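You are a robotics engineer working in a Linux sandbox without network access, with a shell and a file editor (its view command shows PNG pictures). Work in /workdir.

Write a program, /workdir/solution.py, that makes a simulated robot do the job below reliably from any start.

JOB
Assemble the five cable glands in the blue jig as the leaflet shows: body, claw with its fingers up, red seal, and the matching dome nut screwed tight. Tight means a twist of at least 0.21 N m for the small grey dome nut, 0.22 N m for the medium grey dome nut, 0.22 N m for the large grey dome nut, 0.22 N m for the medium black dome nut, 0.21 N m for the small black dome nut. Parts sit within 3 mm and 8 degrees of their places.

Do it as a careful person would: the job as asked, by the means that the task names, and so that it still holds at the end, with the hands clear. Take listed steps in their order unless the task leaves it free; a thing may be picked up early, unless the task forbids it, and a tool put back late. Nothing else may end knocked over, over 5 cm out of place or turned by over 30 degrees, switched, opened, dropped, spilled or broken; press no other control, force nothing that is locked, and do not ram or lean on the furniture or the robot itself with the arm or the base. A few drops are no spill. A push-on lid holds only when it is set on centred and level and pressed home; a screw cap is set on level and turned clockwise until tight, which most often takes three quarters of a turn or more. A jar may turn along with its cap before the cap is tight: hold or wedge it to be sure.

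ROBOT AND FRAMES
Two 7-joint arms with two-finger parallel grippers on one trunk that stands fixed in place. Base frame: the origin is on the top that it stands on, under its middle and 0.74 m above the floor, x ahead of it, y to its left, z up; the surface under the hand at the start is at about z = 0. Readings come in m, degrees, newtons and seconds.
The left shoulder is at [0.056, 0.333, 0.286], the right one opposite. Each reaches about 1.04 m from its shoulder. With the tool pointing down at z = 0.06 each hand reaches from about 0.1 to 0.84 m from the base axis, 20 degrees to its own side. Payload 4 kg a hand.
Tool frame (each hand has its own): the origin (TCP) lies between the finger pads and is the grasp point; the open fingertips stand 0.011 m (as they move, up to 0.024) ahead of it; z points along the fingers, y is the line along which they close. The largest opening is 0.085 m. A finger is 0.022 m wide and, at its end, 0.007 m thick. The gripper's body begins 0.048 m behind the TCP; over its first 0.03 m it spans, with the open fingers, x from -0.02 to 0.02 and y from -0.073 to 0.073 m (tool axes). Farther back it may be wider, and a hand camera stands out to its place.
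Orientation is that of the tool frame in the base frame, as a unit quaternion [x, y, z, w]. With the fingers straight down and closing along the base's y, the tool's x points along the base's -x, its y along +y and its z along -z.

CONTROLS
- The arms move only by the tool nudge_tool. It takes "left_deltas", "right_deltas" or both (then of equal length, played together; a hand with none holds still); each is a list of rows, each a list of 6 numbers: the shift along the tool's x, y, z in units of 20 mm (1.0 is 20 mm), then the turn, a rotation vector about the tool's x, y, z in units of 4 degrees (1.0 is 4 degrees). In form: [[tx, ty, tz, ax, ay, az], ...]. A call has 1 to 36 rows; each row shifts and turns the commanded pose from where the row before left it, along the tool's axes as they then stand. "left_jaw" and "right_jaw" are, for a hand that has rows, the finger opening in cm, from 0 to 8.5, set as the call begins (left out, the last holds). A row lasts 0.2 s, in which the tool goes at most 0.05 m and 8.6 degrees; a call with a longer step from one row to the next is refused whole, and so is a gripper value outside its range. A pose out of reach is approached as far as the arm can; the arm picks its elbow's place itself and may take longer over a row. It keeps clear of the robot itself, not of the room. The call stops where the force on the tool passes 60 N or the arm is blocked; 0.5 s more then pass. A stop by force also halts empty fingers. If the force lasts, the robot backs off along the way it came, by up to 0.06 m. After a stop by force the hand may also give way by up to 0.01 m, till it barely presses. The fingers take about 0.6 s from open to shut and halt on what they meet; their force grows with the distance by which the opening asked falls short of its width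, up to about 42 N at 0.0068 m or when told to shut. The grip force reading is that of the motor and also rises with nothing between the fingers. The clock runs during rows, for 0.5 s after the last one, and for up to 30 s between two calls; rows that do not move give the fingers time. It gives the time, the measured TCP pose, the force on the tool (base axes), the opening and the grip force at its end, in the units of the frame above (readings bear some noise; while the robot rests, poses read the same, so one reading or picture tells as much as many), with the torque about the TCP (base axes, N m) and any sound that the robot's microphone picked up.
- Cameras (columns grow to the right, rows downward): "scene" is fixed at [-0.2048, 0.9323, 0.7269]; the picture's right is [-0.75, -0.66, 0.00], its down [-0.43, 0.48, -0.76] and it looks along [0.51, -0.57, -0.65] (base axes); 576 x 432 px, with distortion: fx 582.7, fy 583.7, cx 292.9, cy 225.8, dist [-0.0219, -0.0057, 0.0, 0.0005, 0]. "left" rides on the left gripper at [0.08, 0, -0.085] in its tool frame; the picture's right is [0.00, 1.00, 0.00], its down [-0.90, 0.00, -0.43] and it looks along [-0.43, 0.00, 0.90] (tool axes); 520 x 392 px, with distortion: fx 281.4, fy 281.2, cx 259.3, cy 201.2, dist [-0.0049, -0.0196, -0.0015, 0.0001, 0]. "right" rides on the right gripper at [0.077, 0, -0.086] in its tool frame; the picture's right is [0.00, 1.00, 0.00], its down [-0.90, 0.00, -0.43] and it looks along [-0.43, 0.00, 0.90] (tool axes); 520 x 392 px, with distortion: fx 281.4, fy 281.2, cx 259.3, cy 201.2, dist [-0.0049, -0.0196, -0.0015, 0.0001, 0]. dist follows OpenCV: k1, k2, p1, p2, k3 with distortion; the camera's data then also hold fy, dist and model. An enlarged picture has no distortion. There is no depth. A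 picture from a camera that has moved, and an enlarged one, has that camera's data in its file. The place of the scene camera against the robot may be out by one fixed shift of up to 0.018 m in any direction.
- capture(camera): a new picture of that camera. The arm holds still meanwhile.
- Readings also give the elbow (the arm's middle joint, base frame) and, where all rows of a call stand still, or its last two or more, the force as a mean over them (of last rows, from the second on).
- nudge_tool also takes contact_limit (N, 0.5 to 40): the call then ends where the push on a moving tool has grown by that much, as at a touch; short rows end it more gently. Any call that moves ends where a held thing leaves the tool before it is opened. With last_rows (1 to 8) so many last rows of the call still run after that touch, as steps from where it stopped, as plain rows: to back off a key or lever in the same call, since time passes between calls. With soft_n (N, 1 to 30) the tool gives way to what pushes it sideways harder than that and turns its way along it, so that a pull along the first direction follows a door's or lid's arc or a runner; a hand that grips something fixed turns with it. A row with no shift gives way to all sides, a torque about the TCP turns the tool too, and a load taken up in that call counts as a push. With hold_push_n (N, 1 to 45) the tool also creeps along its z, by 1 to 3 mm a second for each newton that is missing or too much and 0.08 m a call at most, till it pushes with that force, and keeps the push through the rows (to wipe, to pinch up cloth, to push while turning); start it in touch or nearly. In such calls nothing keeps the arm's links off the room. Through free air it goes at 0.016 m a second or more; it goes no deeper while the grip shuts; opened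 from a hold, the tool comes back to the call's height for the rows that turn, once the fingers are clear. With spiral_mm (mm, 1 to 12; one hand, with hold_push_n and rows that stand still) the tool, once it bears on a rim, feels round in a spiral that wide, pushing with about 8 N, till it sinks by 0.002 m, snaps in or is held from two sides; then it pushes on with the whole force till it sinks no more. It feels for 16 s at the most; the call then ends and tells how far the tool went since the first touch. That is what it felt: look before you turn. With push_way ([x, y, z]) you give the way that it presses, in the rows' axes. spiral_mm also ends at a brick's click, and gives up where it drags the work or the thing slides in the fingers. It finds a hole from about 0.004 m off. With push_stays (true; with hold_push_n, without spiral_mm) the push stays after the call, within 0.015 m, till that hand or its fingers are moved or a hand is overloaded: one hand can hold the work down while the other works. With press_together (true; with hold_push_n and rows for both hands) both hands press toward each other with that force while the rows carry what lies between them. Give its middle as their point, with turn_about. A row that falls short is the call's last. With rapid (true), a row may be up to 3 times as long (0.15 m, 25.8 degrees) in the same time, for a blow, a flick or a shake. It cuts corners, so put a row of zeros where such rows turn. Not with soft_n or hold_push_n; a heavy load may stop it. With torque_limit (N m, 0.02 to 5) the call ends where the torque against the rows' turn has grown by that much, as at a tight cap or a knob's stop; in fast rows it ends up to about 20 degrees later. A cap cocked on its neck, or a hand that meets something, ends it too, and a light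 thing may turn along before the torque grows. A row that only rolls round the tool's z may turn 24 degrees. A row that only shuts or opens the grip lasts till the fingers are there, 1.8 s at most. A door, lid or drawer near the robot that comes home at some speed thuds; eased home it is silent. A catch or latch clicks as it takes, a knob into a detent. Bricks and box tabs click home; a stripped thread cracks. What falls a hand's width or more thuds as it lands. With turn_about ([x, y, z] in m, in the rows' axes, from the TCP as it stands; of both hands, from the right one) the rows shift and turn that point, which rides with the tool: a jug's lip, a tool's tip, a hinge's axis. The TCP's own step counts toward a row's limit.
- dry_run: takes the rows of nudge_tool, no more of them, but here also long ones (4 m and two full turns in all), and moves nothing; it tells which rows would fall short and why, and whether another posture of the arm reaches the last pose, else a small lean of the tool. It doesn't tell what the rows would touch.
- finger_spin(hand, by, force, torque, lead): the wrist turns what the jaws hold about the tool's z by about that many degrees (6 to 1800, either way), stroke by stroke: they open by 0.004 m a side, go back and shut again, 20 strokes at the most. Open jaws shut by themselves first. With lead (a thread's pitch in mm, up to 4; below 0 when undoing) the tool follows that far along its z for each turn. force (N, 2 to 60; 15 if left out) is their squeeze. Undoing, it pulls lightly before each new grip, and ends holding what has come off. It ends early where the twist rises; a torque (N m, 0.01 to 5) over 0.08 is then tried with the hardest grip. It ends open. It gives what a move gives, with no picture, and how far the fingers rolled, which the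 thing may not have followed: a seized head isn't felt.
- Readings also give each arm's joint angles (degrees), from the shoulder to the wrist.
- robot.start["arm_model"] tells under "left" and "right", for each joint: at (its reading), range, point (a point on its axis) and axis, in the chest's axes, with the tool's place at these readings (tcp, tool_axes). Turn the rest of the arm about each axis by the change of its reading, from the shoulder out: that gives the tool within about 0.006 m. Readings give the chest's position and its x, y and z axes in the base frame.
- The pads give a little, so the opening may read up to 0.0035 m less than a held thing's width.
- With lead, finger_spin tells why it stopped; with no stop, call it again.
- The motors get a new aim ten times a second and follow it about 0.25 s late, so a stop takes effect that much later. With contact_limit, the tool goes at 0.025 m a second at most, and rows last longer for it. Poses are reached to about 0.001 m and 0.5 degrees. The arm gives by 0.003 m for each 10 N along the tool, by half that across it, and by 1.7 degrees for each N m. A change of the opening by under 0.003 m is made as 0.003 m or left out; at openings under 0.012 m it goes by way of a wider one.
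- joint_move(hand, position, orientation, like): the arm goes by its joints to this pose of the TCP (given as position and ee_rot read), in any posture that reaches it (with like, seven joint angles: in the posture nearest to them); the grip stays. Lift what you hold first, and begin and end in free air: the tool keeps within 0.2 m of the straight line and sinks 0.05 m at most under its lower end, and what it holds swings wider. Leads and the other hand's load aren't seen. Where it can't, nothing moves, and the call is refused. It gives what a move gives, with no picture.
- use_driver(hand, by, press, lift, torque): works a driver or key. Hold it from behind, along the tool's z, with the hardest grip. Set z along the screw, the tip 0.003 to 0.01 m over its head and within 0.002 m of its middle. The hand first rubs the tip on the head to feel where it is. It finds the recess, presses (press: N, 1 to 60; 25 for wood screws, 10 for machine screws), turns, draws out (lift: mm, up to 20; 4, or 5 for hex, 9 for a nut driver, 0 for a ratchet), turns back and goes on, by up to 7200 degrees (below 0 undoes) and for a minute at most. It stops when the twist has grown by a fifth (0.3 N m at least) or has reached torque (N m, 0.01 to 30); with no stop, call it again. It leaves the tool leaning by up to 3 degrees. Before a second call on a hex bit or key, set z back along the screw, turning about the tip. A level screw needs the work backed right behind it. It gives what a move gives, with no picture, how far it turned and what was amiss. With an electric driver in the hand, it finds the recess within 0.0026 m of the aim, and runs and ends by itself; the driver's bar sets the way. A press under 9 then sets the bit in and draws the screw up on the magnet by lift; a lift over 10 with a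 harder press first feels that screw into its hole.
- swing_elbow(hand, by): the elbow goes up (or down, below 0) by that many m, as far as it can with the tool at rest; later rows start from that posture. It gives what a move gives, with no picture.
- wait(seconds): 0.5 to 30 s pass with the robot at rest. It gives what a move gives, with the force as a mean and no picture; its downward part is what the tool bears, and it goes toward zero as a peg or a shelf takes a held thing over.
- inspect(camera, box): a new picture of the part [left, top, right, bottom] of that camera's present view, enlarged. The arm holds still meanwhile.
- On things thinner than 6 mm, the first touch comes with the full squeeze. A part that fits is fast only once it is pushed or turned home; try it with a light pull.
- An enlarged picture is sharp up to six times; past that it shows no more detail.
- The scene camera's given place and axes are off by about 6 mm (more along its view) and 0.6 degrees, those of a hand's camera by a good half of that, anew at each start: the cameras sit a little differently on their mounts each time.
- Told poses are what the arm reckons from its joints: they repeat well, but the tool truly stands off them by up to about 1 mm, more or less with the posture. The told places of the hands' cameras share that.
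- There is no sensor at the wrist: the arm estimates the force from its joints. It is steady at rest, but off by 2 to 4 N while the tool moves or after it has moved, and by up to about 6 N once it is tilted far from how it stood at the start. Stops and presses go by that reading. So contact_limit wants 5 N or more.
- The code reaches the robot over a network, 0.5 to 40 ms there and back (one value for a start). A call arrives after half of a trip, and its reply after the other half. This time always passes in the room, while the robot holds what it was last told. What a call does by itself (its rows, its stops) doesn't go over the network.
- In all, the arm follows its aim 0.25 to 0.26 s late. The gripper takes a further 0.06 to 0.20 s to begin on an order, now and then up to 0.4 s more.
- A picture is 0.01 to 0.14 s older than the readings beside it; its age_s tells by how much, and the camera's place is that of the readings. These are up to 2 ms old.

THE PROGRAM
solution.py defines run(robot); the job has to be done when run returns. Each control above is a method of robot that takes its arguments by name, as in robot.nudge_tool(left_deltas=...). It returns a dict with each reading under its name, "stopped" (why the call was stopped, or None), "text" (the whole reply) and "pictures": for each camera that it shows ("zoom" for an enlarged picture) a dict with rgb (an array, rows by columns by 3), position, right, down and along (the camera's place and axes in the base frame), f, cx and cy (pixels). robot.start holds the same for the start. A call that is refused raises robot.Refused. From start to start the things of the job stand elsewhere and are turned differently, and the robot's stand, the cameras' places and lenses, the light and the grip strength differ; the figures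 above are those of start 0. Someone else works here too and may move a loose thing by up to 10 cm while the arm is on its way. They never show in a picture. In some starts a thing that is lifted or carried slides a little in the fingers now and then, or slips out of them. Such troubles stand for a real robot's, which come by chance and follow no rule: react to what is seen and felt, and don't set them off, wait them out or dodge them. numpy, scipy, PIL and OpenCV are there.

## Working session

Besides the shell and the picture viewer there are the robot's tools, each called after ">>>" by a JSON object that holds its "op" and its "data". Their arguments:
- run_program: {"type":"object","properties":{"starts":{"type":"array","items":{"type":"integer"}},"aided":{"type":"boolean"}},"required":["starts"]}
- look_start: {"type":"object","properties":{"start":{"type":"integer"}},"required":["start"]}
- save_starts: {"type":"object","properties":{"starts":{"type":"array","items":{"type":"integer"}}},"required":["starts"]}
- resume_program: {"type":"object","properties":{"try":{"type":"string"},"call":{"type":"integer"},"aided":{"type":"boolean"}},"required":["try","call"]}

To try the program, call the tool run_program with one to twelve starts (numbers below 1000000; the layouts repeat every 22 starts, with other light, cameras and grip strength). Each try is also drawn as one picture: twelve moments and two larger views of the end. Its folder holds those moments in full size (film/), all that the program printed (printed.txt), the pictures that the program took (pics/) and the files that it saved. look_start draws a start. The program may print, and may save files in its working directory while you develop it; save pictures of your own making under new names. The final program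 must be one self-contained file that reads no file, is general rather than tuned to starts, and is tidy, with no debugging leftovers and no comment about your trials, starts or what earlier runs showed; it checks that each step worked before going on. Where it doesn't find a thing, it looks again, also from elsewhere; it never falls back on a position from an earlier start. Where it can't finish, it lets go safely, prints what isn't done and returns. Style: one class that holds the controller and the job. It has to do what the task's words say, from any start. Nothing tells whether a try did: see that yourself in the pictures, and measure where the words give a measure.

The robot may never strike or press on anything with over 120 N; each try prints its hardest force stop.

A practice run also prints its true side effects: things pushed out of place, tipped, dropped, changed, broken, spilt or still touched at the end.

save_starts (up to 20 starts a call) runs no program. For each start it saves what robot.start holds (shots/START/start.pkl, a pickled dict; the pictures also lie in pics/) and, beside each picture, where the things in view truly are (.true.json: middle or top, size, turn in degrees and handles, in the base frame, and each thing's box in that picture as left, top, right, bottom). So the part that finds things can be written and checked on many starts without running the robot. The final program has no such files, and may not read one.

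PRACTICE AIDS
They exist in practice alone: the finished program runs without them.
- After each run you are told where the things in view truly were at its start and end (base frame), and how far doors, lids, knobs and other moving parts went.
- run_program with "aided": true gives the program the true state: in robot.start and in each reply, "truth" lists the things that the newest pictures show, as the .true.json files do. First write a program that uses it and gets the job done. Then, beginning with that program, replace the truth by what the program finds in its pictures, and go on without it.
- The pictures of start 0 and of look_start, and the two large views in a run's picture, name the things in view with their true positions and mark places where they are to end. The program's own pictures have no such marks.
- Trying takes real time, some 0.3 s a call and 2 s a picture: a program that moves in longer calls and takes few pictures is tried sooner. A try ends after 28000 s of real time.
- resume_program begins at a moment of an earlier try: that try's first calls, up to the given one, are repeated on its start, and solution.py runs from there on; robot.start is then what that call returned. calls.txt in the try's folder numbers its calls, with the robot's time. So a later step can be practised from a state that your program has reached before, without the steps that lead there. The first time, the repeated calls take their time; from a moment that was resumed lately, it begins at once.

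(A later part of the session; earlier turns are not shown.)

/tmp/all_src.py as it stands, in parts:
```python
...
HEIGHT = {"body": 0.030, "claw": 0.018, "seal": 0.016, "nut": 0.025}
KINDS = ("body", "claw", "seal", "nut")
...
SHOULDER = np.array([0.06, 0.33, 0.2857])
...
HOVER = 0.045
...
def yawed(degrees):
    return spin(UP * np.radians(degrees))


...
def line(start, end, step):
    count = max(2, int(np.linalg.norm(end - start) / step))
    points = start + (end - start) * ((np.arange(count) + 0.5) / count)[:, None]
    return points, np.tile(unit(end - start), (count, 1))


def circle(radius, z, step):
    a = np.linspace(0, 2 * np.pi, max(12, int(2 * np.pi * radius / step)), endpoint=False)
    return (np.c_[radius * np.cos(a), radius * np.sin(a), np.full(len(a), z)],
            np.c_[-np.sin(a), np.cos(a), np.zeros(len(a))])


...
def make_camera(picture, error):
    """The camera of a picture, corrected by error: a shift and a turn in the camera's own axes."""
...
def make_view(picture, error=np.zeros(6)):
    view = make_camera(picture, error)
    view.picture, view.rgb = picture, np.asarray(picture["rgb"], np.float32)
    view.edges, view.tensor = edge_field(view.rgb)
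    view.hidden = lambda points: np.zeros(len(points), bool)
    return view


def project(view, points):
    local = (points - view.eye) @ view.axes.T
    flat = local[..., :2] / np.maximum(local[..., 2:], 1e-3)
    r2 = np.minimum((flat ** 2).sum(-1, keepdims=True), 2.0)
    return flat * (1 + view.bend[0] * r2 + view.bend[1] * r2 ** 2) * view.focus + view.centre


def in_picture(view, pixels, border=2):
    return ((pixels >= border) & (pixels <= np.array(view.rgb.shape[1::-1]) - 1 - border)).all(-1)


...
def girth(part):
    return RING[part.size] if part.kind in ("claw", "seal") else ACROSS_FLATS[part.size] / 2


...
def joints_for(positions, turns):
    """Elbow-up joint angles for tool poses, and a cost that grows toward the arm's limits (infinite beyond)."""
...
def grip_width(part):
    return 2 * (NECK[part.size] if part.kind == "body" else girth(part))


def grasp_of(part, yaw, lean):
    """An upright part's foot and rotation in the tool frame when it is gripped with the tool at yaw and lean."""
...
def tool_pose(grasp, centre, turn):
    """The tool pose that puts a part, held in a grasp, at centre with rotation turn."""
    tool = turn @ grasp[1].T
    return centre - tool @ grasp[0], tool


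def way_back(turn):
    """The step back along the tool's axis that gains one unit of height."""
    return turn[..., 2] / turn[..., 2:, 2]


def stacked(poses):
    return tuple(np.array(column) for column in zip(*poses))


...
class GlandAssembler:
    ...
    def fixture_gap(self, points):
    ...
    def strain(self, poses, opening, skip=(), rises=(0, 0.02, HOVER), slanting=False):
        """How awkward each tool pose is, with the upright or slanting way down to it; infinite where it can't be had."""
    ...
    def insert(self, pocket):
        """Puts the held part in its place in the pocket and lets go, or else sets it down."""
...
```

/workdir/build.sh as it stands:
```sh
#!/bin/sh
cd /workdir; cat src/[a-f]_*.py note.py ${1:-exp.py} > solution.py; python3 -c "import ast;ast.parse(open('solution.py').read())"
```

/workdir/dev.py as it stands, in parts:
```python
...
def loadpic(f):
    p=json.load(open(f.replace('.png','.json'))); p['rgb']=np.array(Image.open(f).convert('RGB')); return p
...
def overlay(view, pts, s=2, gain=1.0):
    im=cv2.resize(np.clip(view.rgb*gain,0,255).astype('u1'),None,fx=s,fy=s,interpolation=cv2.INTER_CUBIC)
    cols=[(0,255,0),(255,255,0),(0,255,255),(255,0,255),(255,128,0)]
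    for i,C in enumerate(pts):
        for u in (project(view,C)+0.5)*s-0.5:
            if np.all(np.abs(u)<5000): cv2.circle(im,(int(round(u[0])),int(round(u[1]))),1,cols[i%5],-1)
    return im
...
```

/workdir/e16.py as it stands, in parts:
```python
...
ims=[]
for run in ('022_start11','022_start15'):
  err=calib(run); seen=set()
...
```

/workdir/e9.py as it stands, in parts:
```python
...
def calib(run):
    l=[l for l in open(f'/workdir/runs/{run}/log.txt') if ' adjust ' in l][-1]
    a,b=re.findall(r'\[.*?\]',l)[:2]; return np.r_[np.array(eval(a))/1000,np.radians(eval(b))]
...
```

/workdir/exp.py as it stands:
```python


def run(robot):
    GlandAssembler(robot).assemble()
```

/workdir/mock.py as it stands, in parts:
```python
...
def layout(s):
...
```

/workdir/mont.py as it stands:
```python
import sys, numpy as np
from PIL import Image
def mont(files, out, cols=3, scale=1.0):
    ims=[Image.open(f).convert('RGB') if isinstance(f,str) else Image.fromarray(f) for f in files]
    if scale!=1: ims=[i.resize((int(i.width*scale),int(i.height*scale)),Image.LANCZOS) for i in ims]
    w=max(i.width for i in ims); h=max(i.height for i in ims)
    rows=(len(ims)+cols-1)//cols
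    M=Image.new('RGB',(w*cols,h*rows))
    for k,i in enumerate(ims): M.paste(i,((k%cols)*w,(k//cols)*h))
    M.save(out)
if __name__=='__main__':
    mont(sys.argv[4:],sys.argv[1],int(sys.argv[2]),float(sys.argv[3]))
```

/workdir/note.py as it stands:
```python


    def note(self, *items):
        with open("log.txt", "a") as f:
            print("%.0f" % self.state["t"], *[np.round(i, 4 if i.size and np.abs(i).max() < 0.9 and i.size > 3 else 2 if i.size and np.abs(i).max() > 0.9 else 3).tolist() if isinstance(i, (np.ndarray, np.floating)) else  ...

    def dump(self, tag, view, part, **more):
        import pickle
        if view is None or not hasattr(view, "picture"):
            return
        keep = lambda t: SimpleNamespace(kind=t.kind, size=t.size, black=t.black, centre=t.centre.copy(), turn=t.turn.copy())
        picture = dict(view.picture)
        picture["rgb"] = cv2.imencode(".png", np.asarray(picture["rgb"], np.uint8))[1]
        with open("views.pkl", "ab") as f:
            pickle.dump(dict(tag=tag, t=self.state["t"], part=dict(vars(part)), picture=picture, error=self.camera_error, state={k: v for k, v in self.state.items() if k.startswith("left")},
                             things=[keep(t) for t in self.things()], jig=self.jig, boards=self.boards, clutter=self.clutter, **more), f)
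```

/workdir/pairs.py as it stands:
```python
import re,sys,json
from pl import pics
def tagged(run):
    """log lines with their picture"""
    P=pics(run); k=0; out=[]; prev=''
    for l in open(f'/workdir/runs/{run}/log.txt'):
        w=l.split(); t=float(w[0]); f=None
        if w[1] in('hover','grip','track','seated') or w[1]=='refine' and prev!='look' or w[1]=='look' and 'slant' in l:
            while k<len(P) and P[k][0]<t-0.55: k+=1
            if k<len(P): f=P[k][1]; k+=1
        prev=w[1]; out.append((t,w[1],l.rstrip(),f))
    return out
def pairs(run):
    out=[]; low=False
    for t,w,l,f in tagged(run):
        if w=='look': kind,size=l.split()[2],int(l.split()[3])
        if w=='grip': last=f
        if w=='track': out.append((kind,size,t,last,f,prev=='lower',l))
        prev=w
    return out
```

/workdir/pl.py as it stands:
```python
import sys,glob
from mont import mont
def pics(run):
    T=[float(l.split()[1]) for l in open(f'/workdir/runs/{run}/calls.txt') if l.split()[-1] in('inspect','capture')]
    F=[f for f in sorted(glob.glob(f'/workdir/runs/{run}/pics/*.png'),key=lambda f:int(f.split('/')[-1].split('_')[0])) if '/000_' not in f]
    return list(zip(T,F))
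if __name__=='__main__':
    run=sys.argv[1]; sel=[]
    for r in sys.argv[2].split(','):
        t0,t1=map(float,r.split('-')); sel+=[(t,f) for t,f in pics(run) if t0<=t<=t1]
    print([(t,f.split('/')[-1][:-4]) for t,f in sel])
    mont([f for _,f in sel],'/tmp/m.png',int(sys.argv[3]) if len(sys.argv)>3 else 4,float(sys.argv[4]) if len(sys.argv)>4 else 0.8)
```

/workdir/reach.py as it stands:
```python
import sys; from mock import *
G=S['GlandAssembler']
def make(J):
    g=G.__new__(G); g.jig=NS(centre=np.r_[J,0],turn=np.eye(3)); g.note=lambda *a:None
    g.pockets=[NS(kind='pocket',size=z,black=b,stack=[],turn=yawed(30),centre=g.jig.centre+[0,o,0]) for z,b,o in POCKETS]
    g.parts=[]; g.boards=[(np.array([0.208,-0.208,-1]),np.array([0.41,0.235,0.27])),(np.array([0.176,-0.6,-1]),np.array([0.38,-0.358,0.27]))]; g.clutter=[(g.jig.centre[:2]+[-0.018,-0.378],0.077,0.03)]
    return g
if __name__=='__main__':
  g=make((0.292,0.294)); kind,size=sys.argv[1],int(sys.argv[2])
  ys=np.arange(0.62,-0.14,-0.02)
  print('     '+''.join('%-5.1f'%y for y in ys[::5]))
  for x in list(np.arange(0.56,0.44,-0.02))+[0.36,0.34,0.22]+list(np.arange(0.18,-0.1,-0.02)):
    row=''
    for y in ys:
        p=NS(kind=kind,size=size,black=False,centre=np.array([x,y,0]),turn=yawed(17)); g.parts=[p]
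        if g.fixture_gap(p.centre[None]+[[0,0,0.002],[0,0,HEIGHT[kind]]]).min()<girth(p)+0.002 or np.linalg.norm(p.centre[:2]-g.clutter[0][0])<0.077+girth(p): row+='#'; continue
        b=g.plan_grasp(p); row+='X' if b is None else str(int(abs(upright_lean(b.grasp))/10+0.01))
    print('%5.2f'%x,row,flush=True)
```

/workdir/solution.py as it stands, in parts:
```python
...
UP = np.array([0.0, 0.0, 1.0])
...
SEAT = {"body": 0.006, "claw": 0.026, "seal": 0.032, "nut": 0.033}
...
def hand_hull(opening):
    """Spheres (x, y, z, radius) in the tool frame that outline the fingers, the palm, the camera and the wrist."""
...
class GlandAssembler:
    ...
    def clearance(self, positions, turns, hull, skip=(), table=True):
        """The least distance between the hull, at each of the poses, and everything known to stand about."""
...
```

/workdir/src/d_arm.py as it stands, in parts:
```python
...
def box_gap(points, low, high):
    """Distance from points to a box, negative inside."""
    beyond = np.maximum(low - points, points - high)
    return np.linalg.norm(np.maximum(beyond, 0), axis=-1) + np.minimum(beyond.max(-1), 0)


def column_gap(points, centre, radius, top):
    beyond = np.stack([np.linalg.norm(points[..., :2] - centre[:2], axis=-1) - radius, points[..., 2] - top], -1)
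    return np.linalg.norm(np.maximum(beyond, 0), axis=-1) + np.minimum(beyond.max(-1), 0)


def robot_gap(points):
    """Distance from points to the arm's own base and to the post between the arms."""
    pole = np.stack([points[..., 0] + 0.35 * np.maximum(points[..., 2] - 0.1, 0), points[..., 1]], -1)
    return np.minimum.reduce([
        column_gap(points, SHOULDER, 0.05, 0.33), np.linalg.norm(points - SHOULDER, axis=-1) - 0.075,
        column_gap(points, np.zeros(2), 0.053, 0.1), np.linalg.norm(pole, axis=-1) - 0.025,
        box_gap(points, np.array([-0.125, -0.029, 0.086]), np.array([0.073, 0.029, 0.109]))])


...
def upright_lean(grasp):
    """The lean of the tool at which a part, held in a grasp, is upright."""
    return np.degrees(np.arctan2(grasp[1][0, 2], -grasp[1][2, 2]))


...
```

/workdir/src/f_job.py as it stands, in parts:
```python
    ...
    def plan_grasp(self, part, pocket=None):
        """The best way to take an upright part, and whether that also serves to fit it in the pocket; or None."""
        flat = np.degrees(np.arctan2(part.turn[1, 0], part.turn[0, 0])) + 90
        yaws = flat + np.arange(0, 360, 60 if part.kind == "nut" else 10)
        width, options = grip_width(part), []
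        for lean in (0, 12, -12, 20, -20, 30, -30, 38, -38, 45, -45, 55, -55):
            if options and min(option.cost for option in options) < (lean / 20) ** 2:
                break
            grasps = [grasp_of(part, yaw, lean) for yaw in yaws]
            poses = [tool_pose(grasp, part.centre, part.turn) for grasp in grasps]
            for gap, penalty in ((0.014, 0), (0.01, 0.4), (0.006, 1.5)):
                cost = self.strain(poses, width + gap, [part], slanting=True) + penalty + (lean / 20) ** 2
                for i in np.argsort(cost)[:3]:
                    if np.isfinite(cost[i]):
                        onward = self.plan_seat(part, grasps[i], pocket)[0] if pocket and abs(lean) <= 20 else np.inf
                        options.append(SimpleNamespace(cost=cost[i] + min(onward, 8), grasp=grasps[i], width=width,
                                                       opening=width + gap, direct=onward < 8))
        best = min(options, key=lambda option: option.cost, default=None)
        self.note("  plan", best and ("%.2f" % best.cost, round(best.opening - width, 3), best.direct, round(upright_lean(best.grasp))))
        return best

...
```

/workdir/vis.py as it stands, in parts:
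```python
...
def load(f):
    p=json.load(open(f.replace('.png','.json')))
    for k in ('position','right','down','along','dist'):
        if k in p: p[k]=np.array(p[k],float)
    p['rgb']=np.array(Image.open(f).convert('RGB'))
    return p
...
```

```bash
cd /workdir && cat > /tmp/d.py <<'EOF'
import sys; sys.path.insert(0,'/workdir')
from reach import *
g=make((0.292,0.294)); J,P=layout(12); g.parts=[p for p in P if p.kind!='body' and not (p.kind=='claw' and p.centre[0]>0.14)]
for part in [p for p in g.parts if abs(p.centre[0]-0.14)<0.02 and abs(p.centre[1]-0.34)<0.04]:
  print(part.kind,part.centre)
  for lean in (30,-30,38,-38,45,-45,55,-55):
    yaws=np.arange(0,360,10); poses=[tool_pose(grasp_of(part,y,lean),part.centre,part.turn) for y in yaws]
    pos,turns=stacked(poses); w=grip_width(part)
    print(lean,[ (np.isfinite(c).sum()) for c in (joints_for(pos,turns)[1], joints_for(pos+HOVER*way_back(turns),turns)[1], g.strain(poses,w+0.006,[part]), g.strain(poses,w+0.006,[part],slanting=True), g.strain(poses,w+0.006,[part],rises=(0,)))])
EOF
python3 /tmp/d.py | sed 's/np.int64//g'
```

```text
seal [0.145 0.367 0.   ]
30 [(0), (0), (0), (0), (0)]
-30 [(5), (13), (5), (5), (5)]
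38 [(0), (0), (0), (0), (0)]
-38 [(14), (19), (14), (14), (14)]
45 [(0), (0), (0), (0), (0)]
-45 [(18), (23), (7), (7), (7)]
55 [(0), (0), (0), (0), (0)]
-55 [(24), (31), (0), (0), (0)]
claw [0.132 0.327 0.   ]
30 [(0), (0), (0), (0), (0)]
-30 [(0), (10), (0), (0), (0)]
38 [(0), (0), (0), (0), (0)]
-38 [(11), (18), (6), (6), (6)]
45 [(0), (0), (0), (0), (0)]
-45 [(17), (24), (0), (0), (0)]
55 [(0), (0), (0), (0), (0)]
-55 [(25), (33), (0), (0), (0)]
```

```bash
cd /workdir && grep -E "survey" /tmp/mock12/log.txt | head -1 | cut -c1-900; awk '$1>=255 && $1<=316' /tmp/mock12/log.txt | grep -E "look|plan|STEP|set down" | cut -c1-150
```

```text
51 survey body0(0.146,0.267):0.80 body0b(0.136,0.023):0.80 body1(0.430,0.471):0.80 body1b(0.039,0.429):0.80 body2(0.388,0.295):0.80 claw0(0.209,0.345):0.80 claw0(0.132,0.327):0.80 claw1(0.440,0.539):0.80 claw1(0.145,0.544):0.80 claw2(0.320,0.565):0.80 nut0(0.510,0.552):0.80 nut0b(0.422,0.159):0.80 nut1(0.205,0.185):0.80 nut1b(0.086,0.158):0.80 nut2(0.089,0.516):0.80 seal0(0.451,0.062):0.80 seal0(0.145,0.367):0.80 seal1(0.342,0.074):0.80 seal1(0.060,0.232):0.80 seal2(0.208,0.066):0.80
269 STEP claw 1 True True
272 look claw 0 [0.209, 0.345] claw0:0.80 seal0:0.80 claw0:0.80 slant 1
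272   plan ('1.15', 0.014, np.True_, -20)
289 STEP claw 0 False True
292 look claw 0 [0.132, 0.327] seal0:0.80 seal1:0.80 claw0:0.80 slant 40
292   plan None
292   plan ('10.84', 0.014, False, -30)
302   set down [0.399, 0.378, 0.036] tilt 0 lean -30 0.8
313 STEP claw 0 True False
316 look claw 0 [0.132, 0.327] claw0:0.80 slant 40
316   plan None
316 STEP claw 0 True False
```

```bash
cd /workdir && cat >> /tmp/d.py <<'EOF'
print('stacks')
for k in g.pockets: k.stack=[NS(kind=n,size=k.size,centre=k.centre+SEAT[n]*UP,turn=np.eye(3)) for n in ('body','claw')]
for lean in (-30,-33,-35,-38,-45):
    poses=[tool_pose(grasp_of(part,y,lean),part.centre,part.turn) for y in yaws]
    pos,turns=stacked(poses); w=grip_width(part)
    print(lean,[ (np.isfinite(c).sum()) for c in (joints_for(pos,turns)[1], joints_for(pos+HOVER*way_back(turns),turns)[1], g.strain(poses,w+0.006,[part]), g.strain(poses,w+0.006,[part],slanting=True), g.strain(poses,w+0.006,[part],rises=(0,)))])
    ok=np.isfinite(joints_for(pos,turns)[1]); print([(int(y),round(float(c),3)) for y,c in zip(yaws[ok],g.clearance(pos[ok],turns[ok],hand_hull(w+0.006),[part]))])
EOF
python3 /tmp/d.py | sed 's/np.int64//g' | tail -11; git -C /workdir status 2>/dev/null | head -1; cp solution.py /tmp/sol_now.py; cat src_022/[a-f]_*.py note.py exp.py > solution.py; python3 mock.py 12; cp /tmp/sol_now.py solution.py;  awk '$1>=255 && $1<=330' /tmp/mock12/log.txt | grep -E "look|plan|STEP|set down" | cut -c1-150
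```

```text
claw [0.132 0.327 0.   ]
30 [(0), (0), (0), (0), (0)]
-30 [(0), (10), (0), (0), (0)]
38 [(0), (0), (0), (0), (0)]
-38 [(11), (18), (6), (6), (6)]
45 [(0), (0), (0), (0), (0)]
-45 [(17), (24), (0), (0), (0)]
55 [(0), (0), (0), (0), (0)]
-55 [(25), (33), (0), (0), (0)]
stacks
-30 [(0), (10), (0), (0), (0)]
12 placed 20 tight 5 t 1104 calls 538 pics 208 staged 5 cpu 9 []
261 STEP claw 1 True True
264 look claw 0 [0.209, 0.345] claw0:0.80 seal0:0.80 claw0:0.80 slant 1
264   plan ('1.15', 0.014, np.True_, -20)
280 STEP claw 0 False True
283 look claw 0 [0.132, 0.327] seal0:0.80 seal1:0.80 claw0:0.80 slant 40
283   plan ('18.19', 0.006, False, -45)
292   set down [0.4, 0.306, 0.033] tilt 0 lean -45 0.8
304 STEP claw 0 True False
307 look claw 0 [0.402, 0.294] claw0:0.80 slant 1
307   plan ('0.02', 0.014, np.True_, 0)
324 STEP claw 0 True True
327 look seal 2 [0.208, 0.066] seal2:0.80 slant 11
327   plan ('0.37', 0.014, np.True_, -12)Traceback (most recent call last):
  File "/tmp/d.py", line 16, in <module>
    ok=np.isfinite(joints_for(pos,turns)[1]); print([(int(y),round(float(c),3)) for y,c in zip(yaws[ok],g.clearance(pos[ok],turns[ok],hand_hull(w+0.006),[part]))])
                                                                                                        ~~~~~~~~~~~^^^^^^^^^^^^^^^^^^^^^^^^^^^^^^^^^^^^^^^^^^^^^
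  File "/workdir/solution.py", line 830, in clearance
    low, high = points.min((0, 1)) - 0.12, points.max((0, 1)) + 0.12
                ~~~~~~~~~~^^^^^^^^
    return umr_minimum(a, axis, None, out, keepdims, initial, where)
ValueError: zero-size array to reduction operation minimum which has no identity
```

```bash
cd /workdir && cat > /tmp/d.py <<'EOF'
import sys; sys.path.insert(0,'/workdir')
from reach import *
g=make((0.292,0.294)); J,P=layout(12); g.parts=[p for p in P if p.kind!='body' and not (p.kind=='claw' and p.centre[0]>0.14)]
part=[p for p in g.parts if p.kind=='claw' and abs(p.centre[0]-0.132)<0.005][0]; w=grip_width(part); yaws=np.arange(-100,101,10)
for k in g.pockets: k.stack=[NS(kind=n,size=k.size,centre=k.centre+SEAT[n]*UP,turn=np.eye(3)) for n in ('body','claw')]
H=hand_hull(w+0.006)
for lean in (-33,-35,-38,-42,-45,-50):
    poses=[tool_pose(grasp_of(part,y,lean),part.centre,part.turn) for y in yaws]
    pos,turns=stacked(poses); q,c=joints_for(pos,turns); ok=np.isfinite(c)
    out=[]
    for i in np.where(ok)[0]:
        gaps=[g.clearance(pos[i:i+1],turns[i:i+1],H[k:k+1],[part])[0] for k in range(len(H))]; k=np.argmin(gaps)
        out.append('%d:%.0f/%.1f%s'%(yaws[i],gaps[k]*1000,c[i],'C' if H[k,0]>0.04 else 'f' if H[k,3]==0 else 'p'))
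    print(lean,' '.join(out))
EOF
python3 /tmp/d.py
```

```text
-33 
-35 -30:1/0.8f -20:1/0.5C -10:-3/0.4C 0:4/0.4C 10:3/0.5C 20:2/0.6C 30:-0/1.0f
-38 -50:-2/0.6f -40:-1/0.2f -30:2/0.1f -20:-6/0.0C -10:-10/0.0C 0:-2/0.0C 10:-3/0.0C 20:-4/0.0C 30:0/0.1f 40:-2/0.4f 50:-3/0.9f
-42 -70:-4/0.6p -60:-2/0.1f -50:-2/0.0f -40:-0/0.0f -30:0/0.0C -20:-14/0.0C -10:-20/0.0C 0:-10/0.0C 10:-11/0.0C 20:-12/0.0C 30:-1/0.0C 40:-1/0.0f 50:-2/0.0f 60:-2/0.3f 70:-6/0.9p
-45 -80:-8/0.4p -70:-9/0.0C -60:-9/0.0C -50:-4/0.0C -40:0/0.0f -30:-3/0.0C -20:-20/0.0C -10:-26/0.0C 0:-16/0.0C 10:-18/0.0C 20:-19/0.0C 30:-6/0.0C 40:-1/0.0f 50:-2/0.0f 60:-2/0.0f 70:-5/0.1p 80:-11/0.7p
-50 -100:-20/0.4p -90:-12/0.0p -80:-6/0.0p -70:-21/0.0C -60:-21/0.0C -50:-13/0.0C -40:-2/0.0C -30:-8/0.0C -20:-28/0.0C -10:-32/0.0C 0:-21/0.0C 10:-25/0.0C 20:-27/0.0C 30:-10/0.0C 40:-1/0.0C 50:-1/0.0f 60:-2/0.0f 70:-3/0.0f 80:-9/0.0p 90:-16/0.1p 100:-23/0.8p
```

```bash
cd /workdir && cat > e17.py <<'EOF'
from e9 import *
from pl import pics
ims=[]
for run in ('022_start11','022_start13','022_start9'):
  err=calib(run); out=[]
  for t,f in pics(run):
    p=json.load(open(f.replace('.png','.json'))); v=make_camera(p,err); v.rgb=np.zeros((392,520))
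    c=np.array([[0.06,0.33,0.0]])
    if in_picture(v,project(v,c),40).all() and 0.1<(c[0]-v.eye)@v.axes[2]: out.append((-p['f']/np.linalg.norm(c[0]-v.eye),f))
  for _,f in sorted(out)[:1]:
    v=make_view(loadpic(f),err); ims.append(overlay(v,[circle(0.05,z,0.003)[0]+[0.06,0.33,0] for z in (0,0.05)]+[circle(0.046,z,0.003)[0]+[0.06,0.33,0] for z in (0,)],1,1.3))
Image.fromarray(np.hstack(ims)).save('/tmp/m.png')
EOF
python3 e17.py; python3 -c "
import pickle
s=pickle.load(open('/workdir/shots/0/start.pkl','rb')); print(s['arm_model']['left'])" | cut -c1-900
```

```text
{'at': [-55.14, 23.96, 26.56, 78.12, -10.62, 80.29, -98.53], 'range': [[-175.0, 175.0], [-126.0, 126.0], [-175.0, 175.0], [2.0, 145.0], [-175.0, 175.0], [-117.0, 117.0], [-175.0, 175.0]], 'point': [[0.06, 0.33, -0.1283], [0.0556, 0.3331, 0.0], [0.0992, 0.4068, 0.1923], [0.1542, 0.4758, 0.3834], [0.1908, 0.6779, 0.3473], [0.2064, 0.7812, 0.3296], [0.2066, 0.7814, 0.1622]], 'axis': [[0.0, 0.0, -1.0], [-0.8206, 0.5715, 0.0], [0.2321, 0.3333, 0.9138], [-0.9675, 0.176, 0.1816], [0.1459, 0.975, -0.1673], [-0.989, 0.148, 0.0], [0.0002, 0.0014, -1.0]], 'slides': [False, False, False, False, False, False, False], 'tcp': [0.2067, 0.7816, 0.0201], 'tool_axes': [[-1.0, -0.0002, -0.0002], [-0.0002, 1.0, 0.0014], [0.0002, 0.0014, -1.0]]}
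```

View /tmp/m.png

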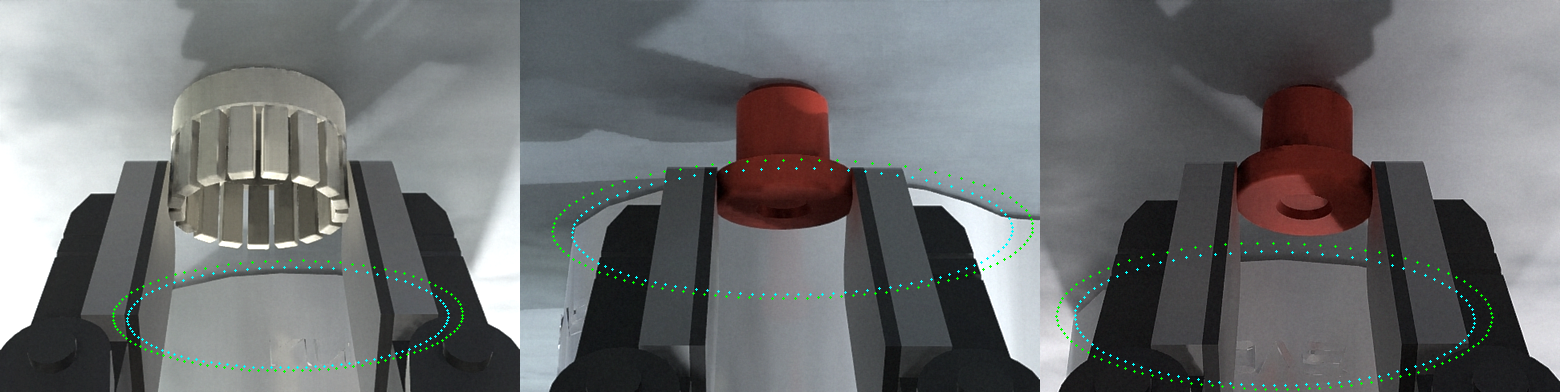

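```bash
cd /workdir && cat > e17.py <<'EOF'
from e9 import *
from pl import pics
ims=[]; out=[]
for run in ('022_start11','022_start13','022_start9','022_start15'):
  err=calib(run)
  for t,f in pics(run):
    p=json.load(open(f.replace('.png','.json'))); v=make_camera(p,err); v.rgb=np.zeros((392,520))
    c=np.array([[0.02,0.33,0.0]])
    if in_picture(v,project(v,c),30).all() and 0.1<(c[0]-v.eye)@v.axes[2] and v.eye[0]<0.06 and all(np.linalg.norm(v.eye-o[3])>0.05 for o in out): out.append((-p['f']/np.linalg.norm(c[0]-v.eye),f,err,v.eye))
for _,f,err,e in sorted(out,key=lambda o:o[0])[:6]:
    print(f,e.round(2))
    box=[np.array([x,y,0]) for x,y in ((0.06,0.33-0.047),(0.0,0.33-0.047),(0.0,0.33+0.047),(0.06,0.377))]
    v=make_view(loadpic(f),err); ims.append(overlay(v,[circle(0.047,0,0.003)[0]+[0.06,0.33,0],np.vstack([line(a,b,0.004)[0] for a,b in zip(box,box[1:])])],1,1.3))
while len(ims)%3: ims.append(ims[0]*0)
Image.fromarray(np.vstack([np.hstack(ims[i:i+3]) for i in range(0,len(ims),3)])).save('/tmp/m.png')
EOF
python3 e17.py
```

```text
/workdir/runs/022_start13/pics/274_zoom.png [-0.07  0.54  0.07]
/workdir/runs/022_start13/pics/276_zoom.png [-0.    0.74  0.13]
/workdir/runs/022_start13/pics/063_zoom.png [0.01 0.11 0.39]
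/workdir/runs/022_start13/pics/059_zoom.png [-0.01  0.58  0.37]
/workdir/runs/022_start13/pics/057_left.png [0.03 0.73 0.39]
```

View /tmp/m.png

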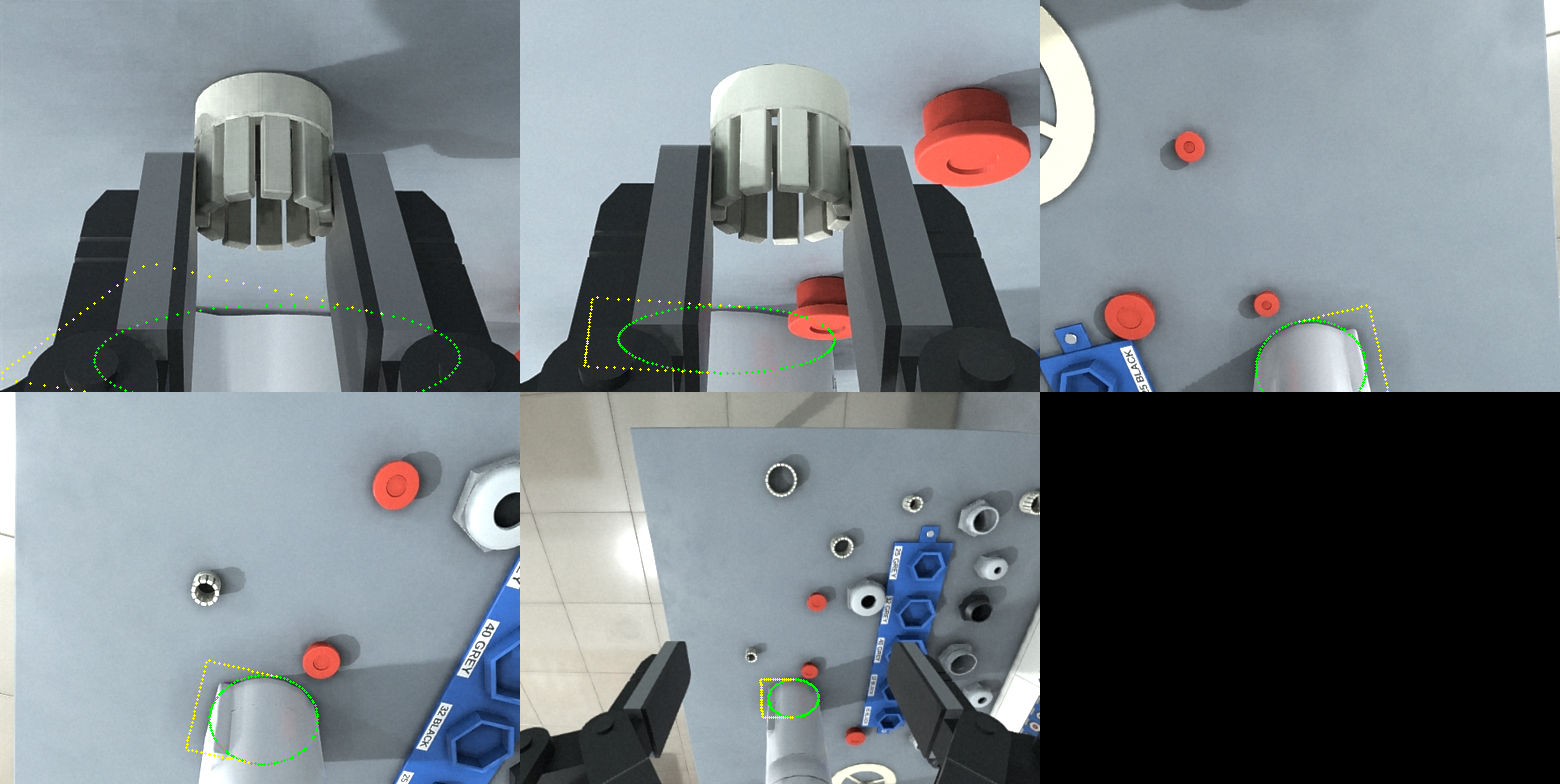

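```bash
cd /workdir && cat > sub.py <<'EOF'
def sub(f,a,b,n=1):
    s=open(f).read(); assert s.count(a)>=1,(f,a); assert n is None or s.count(a)==n,(f,a,s.count(a)); open(f,'w').write(s.replace(a,b))
EOF
python3 - <<'EOF'
from sub import sub
sub('src/d_arm.py','''column_gap(points, SHOULDER, 0.05, 0.33), np.linalg.norm(points - SHOULDER, axis=-1) - 0.075,
''','''column_gap(points, SHOULDER, 0.047, 0.33), np.linalg.norm(points - SHOULDER, axis=-1) - 0.075,
        box_gap(points, SHOULDER - [0.048, 0.035, 1], SHOULDER + [0, 0.035, -0.13]),
''')
sub('src/f_job.py','for lean in (0, 12, -12, 20, -20, 30, -30, 38, -38, 45, -45, 55, -55):','for lean in (0, 12, -12, 20, -20, -26, -30, 30, -33, -36, -40, 40, -46, -55, 55):')
EOF
./build.sh; cat > reach2.py <<'EOF'
import sys; from reach import *
g=make((float(sys.argv[3]),0.394)); kind,size=sys.argv[1],int(sys.argv[2])
for k in g.pockets: k.stack=[NS(kind=n,size=k.size,centre=k.centre+SEAT[n]*UP,turn=np.eye(3)) for n in KINDS[:KINDS.index(kind)+1]]
ys=np.arange(0.46,0.2,-0.0125)
for x in np.arange(0.2,0.08,-0.01):
    row=''
    for y in ys:
        p=NS(kind=kind,size=size,black=False,centre=np.array([x,y,0]),turn=yawed(17+y*3000)); g.parts=[p]
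        if g.fixture_gap(p.centre[None]+[[0,0,0.002],[0,0,HEIGHT[kind]]]).min()<girth(p)+0.004: row+='#'; continue
        b=g.plan_grasp(p); row+='X' if b is None else str(int(abs(upright_lean(b.grasp))/10+0.01))
    print('%5.2f'%x,row,flush=True)
EOF
(python3 reach2.py seal 0 0.292 > /tmp/r1.txt; python3 reach2.py seal 0 0.242 > /tmp/r3.txt) &  (python3 reach2.py nut 1 0.292 > /tmp/r2.txt;  python3 reach2.py nut 1 0.242 > /tmp/r4.txt); wait; paste /tmp/r[1-4].txt
```

```text
 0.20 112222222222222222221	 0.20 122222224242422222221	 0.20 #####################	 0.20 #####################
 0.19 122222222222222222222	 0.19 122222234343432222222	 0.19 #####################	 0.19 #####################
 0.18 222222222222222222222	 0.18 222223234343432222222	 0.18 222222222222222222222	 0.18 #####################
 0.17 222222222333322222222	 0.17 222223334343433232222	 0.17 222222222333322222222	 0.17 22X24322X2X23X3X22222
 0.16 222222233333333222222	 0.16 222233334343433232222	 0.16 222222233333333222222	 0.16 2223234X4X3X333223222
 0.15 222222333333333322222	 0.15 2222323334X4343332222	 0.15 222222333333333322222	 0.15 22233343XXX4X33332222
 0.14 222223333333333332222	 0.14 2222333434XX343332222	 0.14 222223333333333332222	 0.14 222233X4XXXXX43332222
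 0.13 222233333333333333222	 0.13 222233343X##3X3333322	 0.13 222233333XXX333333222	 0.13 22323334XX##XX3433322
 0.12 2223333333##433333222	 0.12 22333333######3333322	 0.12 22233333XX##X33333222	 0.12 2233333X######3433322
 0.11 22233333######3333322	 0.11 2233333########333322	 0.11 22233333######3333322	 0.11 2233333########333322
 0.10 2223333########333322	 0.10 223333##########33322	 0.10 2223333########333322	 0.10 223334##########33322
 0.09 2233334########333332	 0.09 223333##########33332	 0.09 2233334########333332	 0.09 223334##########33332
```

```bash
cd /workdir && (python3 mock.py 12 3 7 & python3 mock.py 13 16 8; wait) 2>&1 | tail -20
```

```text
13 placed 20 tight 5 t 1096 calls 546 pics 193 staged 2 cpu 10 []
12 placed 20 tight 5 t 1122 calls 562 pics 208 staged 5 cpu 10 []
3 placed 20 tight 5 t 1071 calls 540 pics 198 staged 3 cpu 8 []
16 placed 20 tight 5 t 1100 calls 553 pics 204 staged 4 cpu 12 []
7 placed 20 tight 5 t 1074 calls 542 pics 198 staged 3 cpu 9 []
8 placed 20 tight 5 t 1095 calls 554 pics 203 staged 4 cpu 9 []
```

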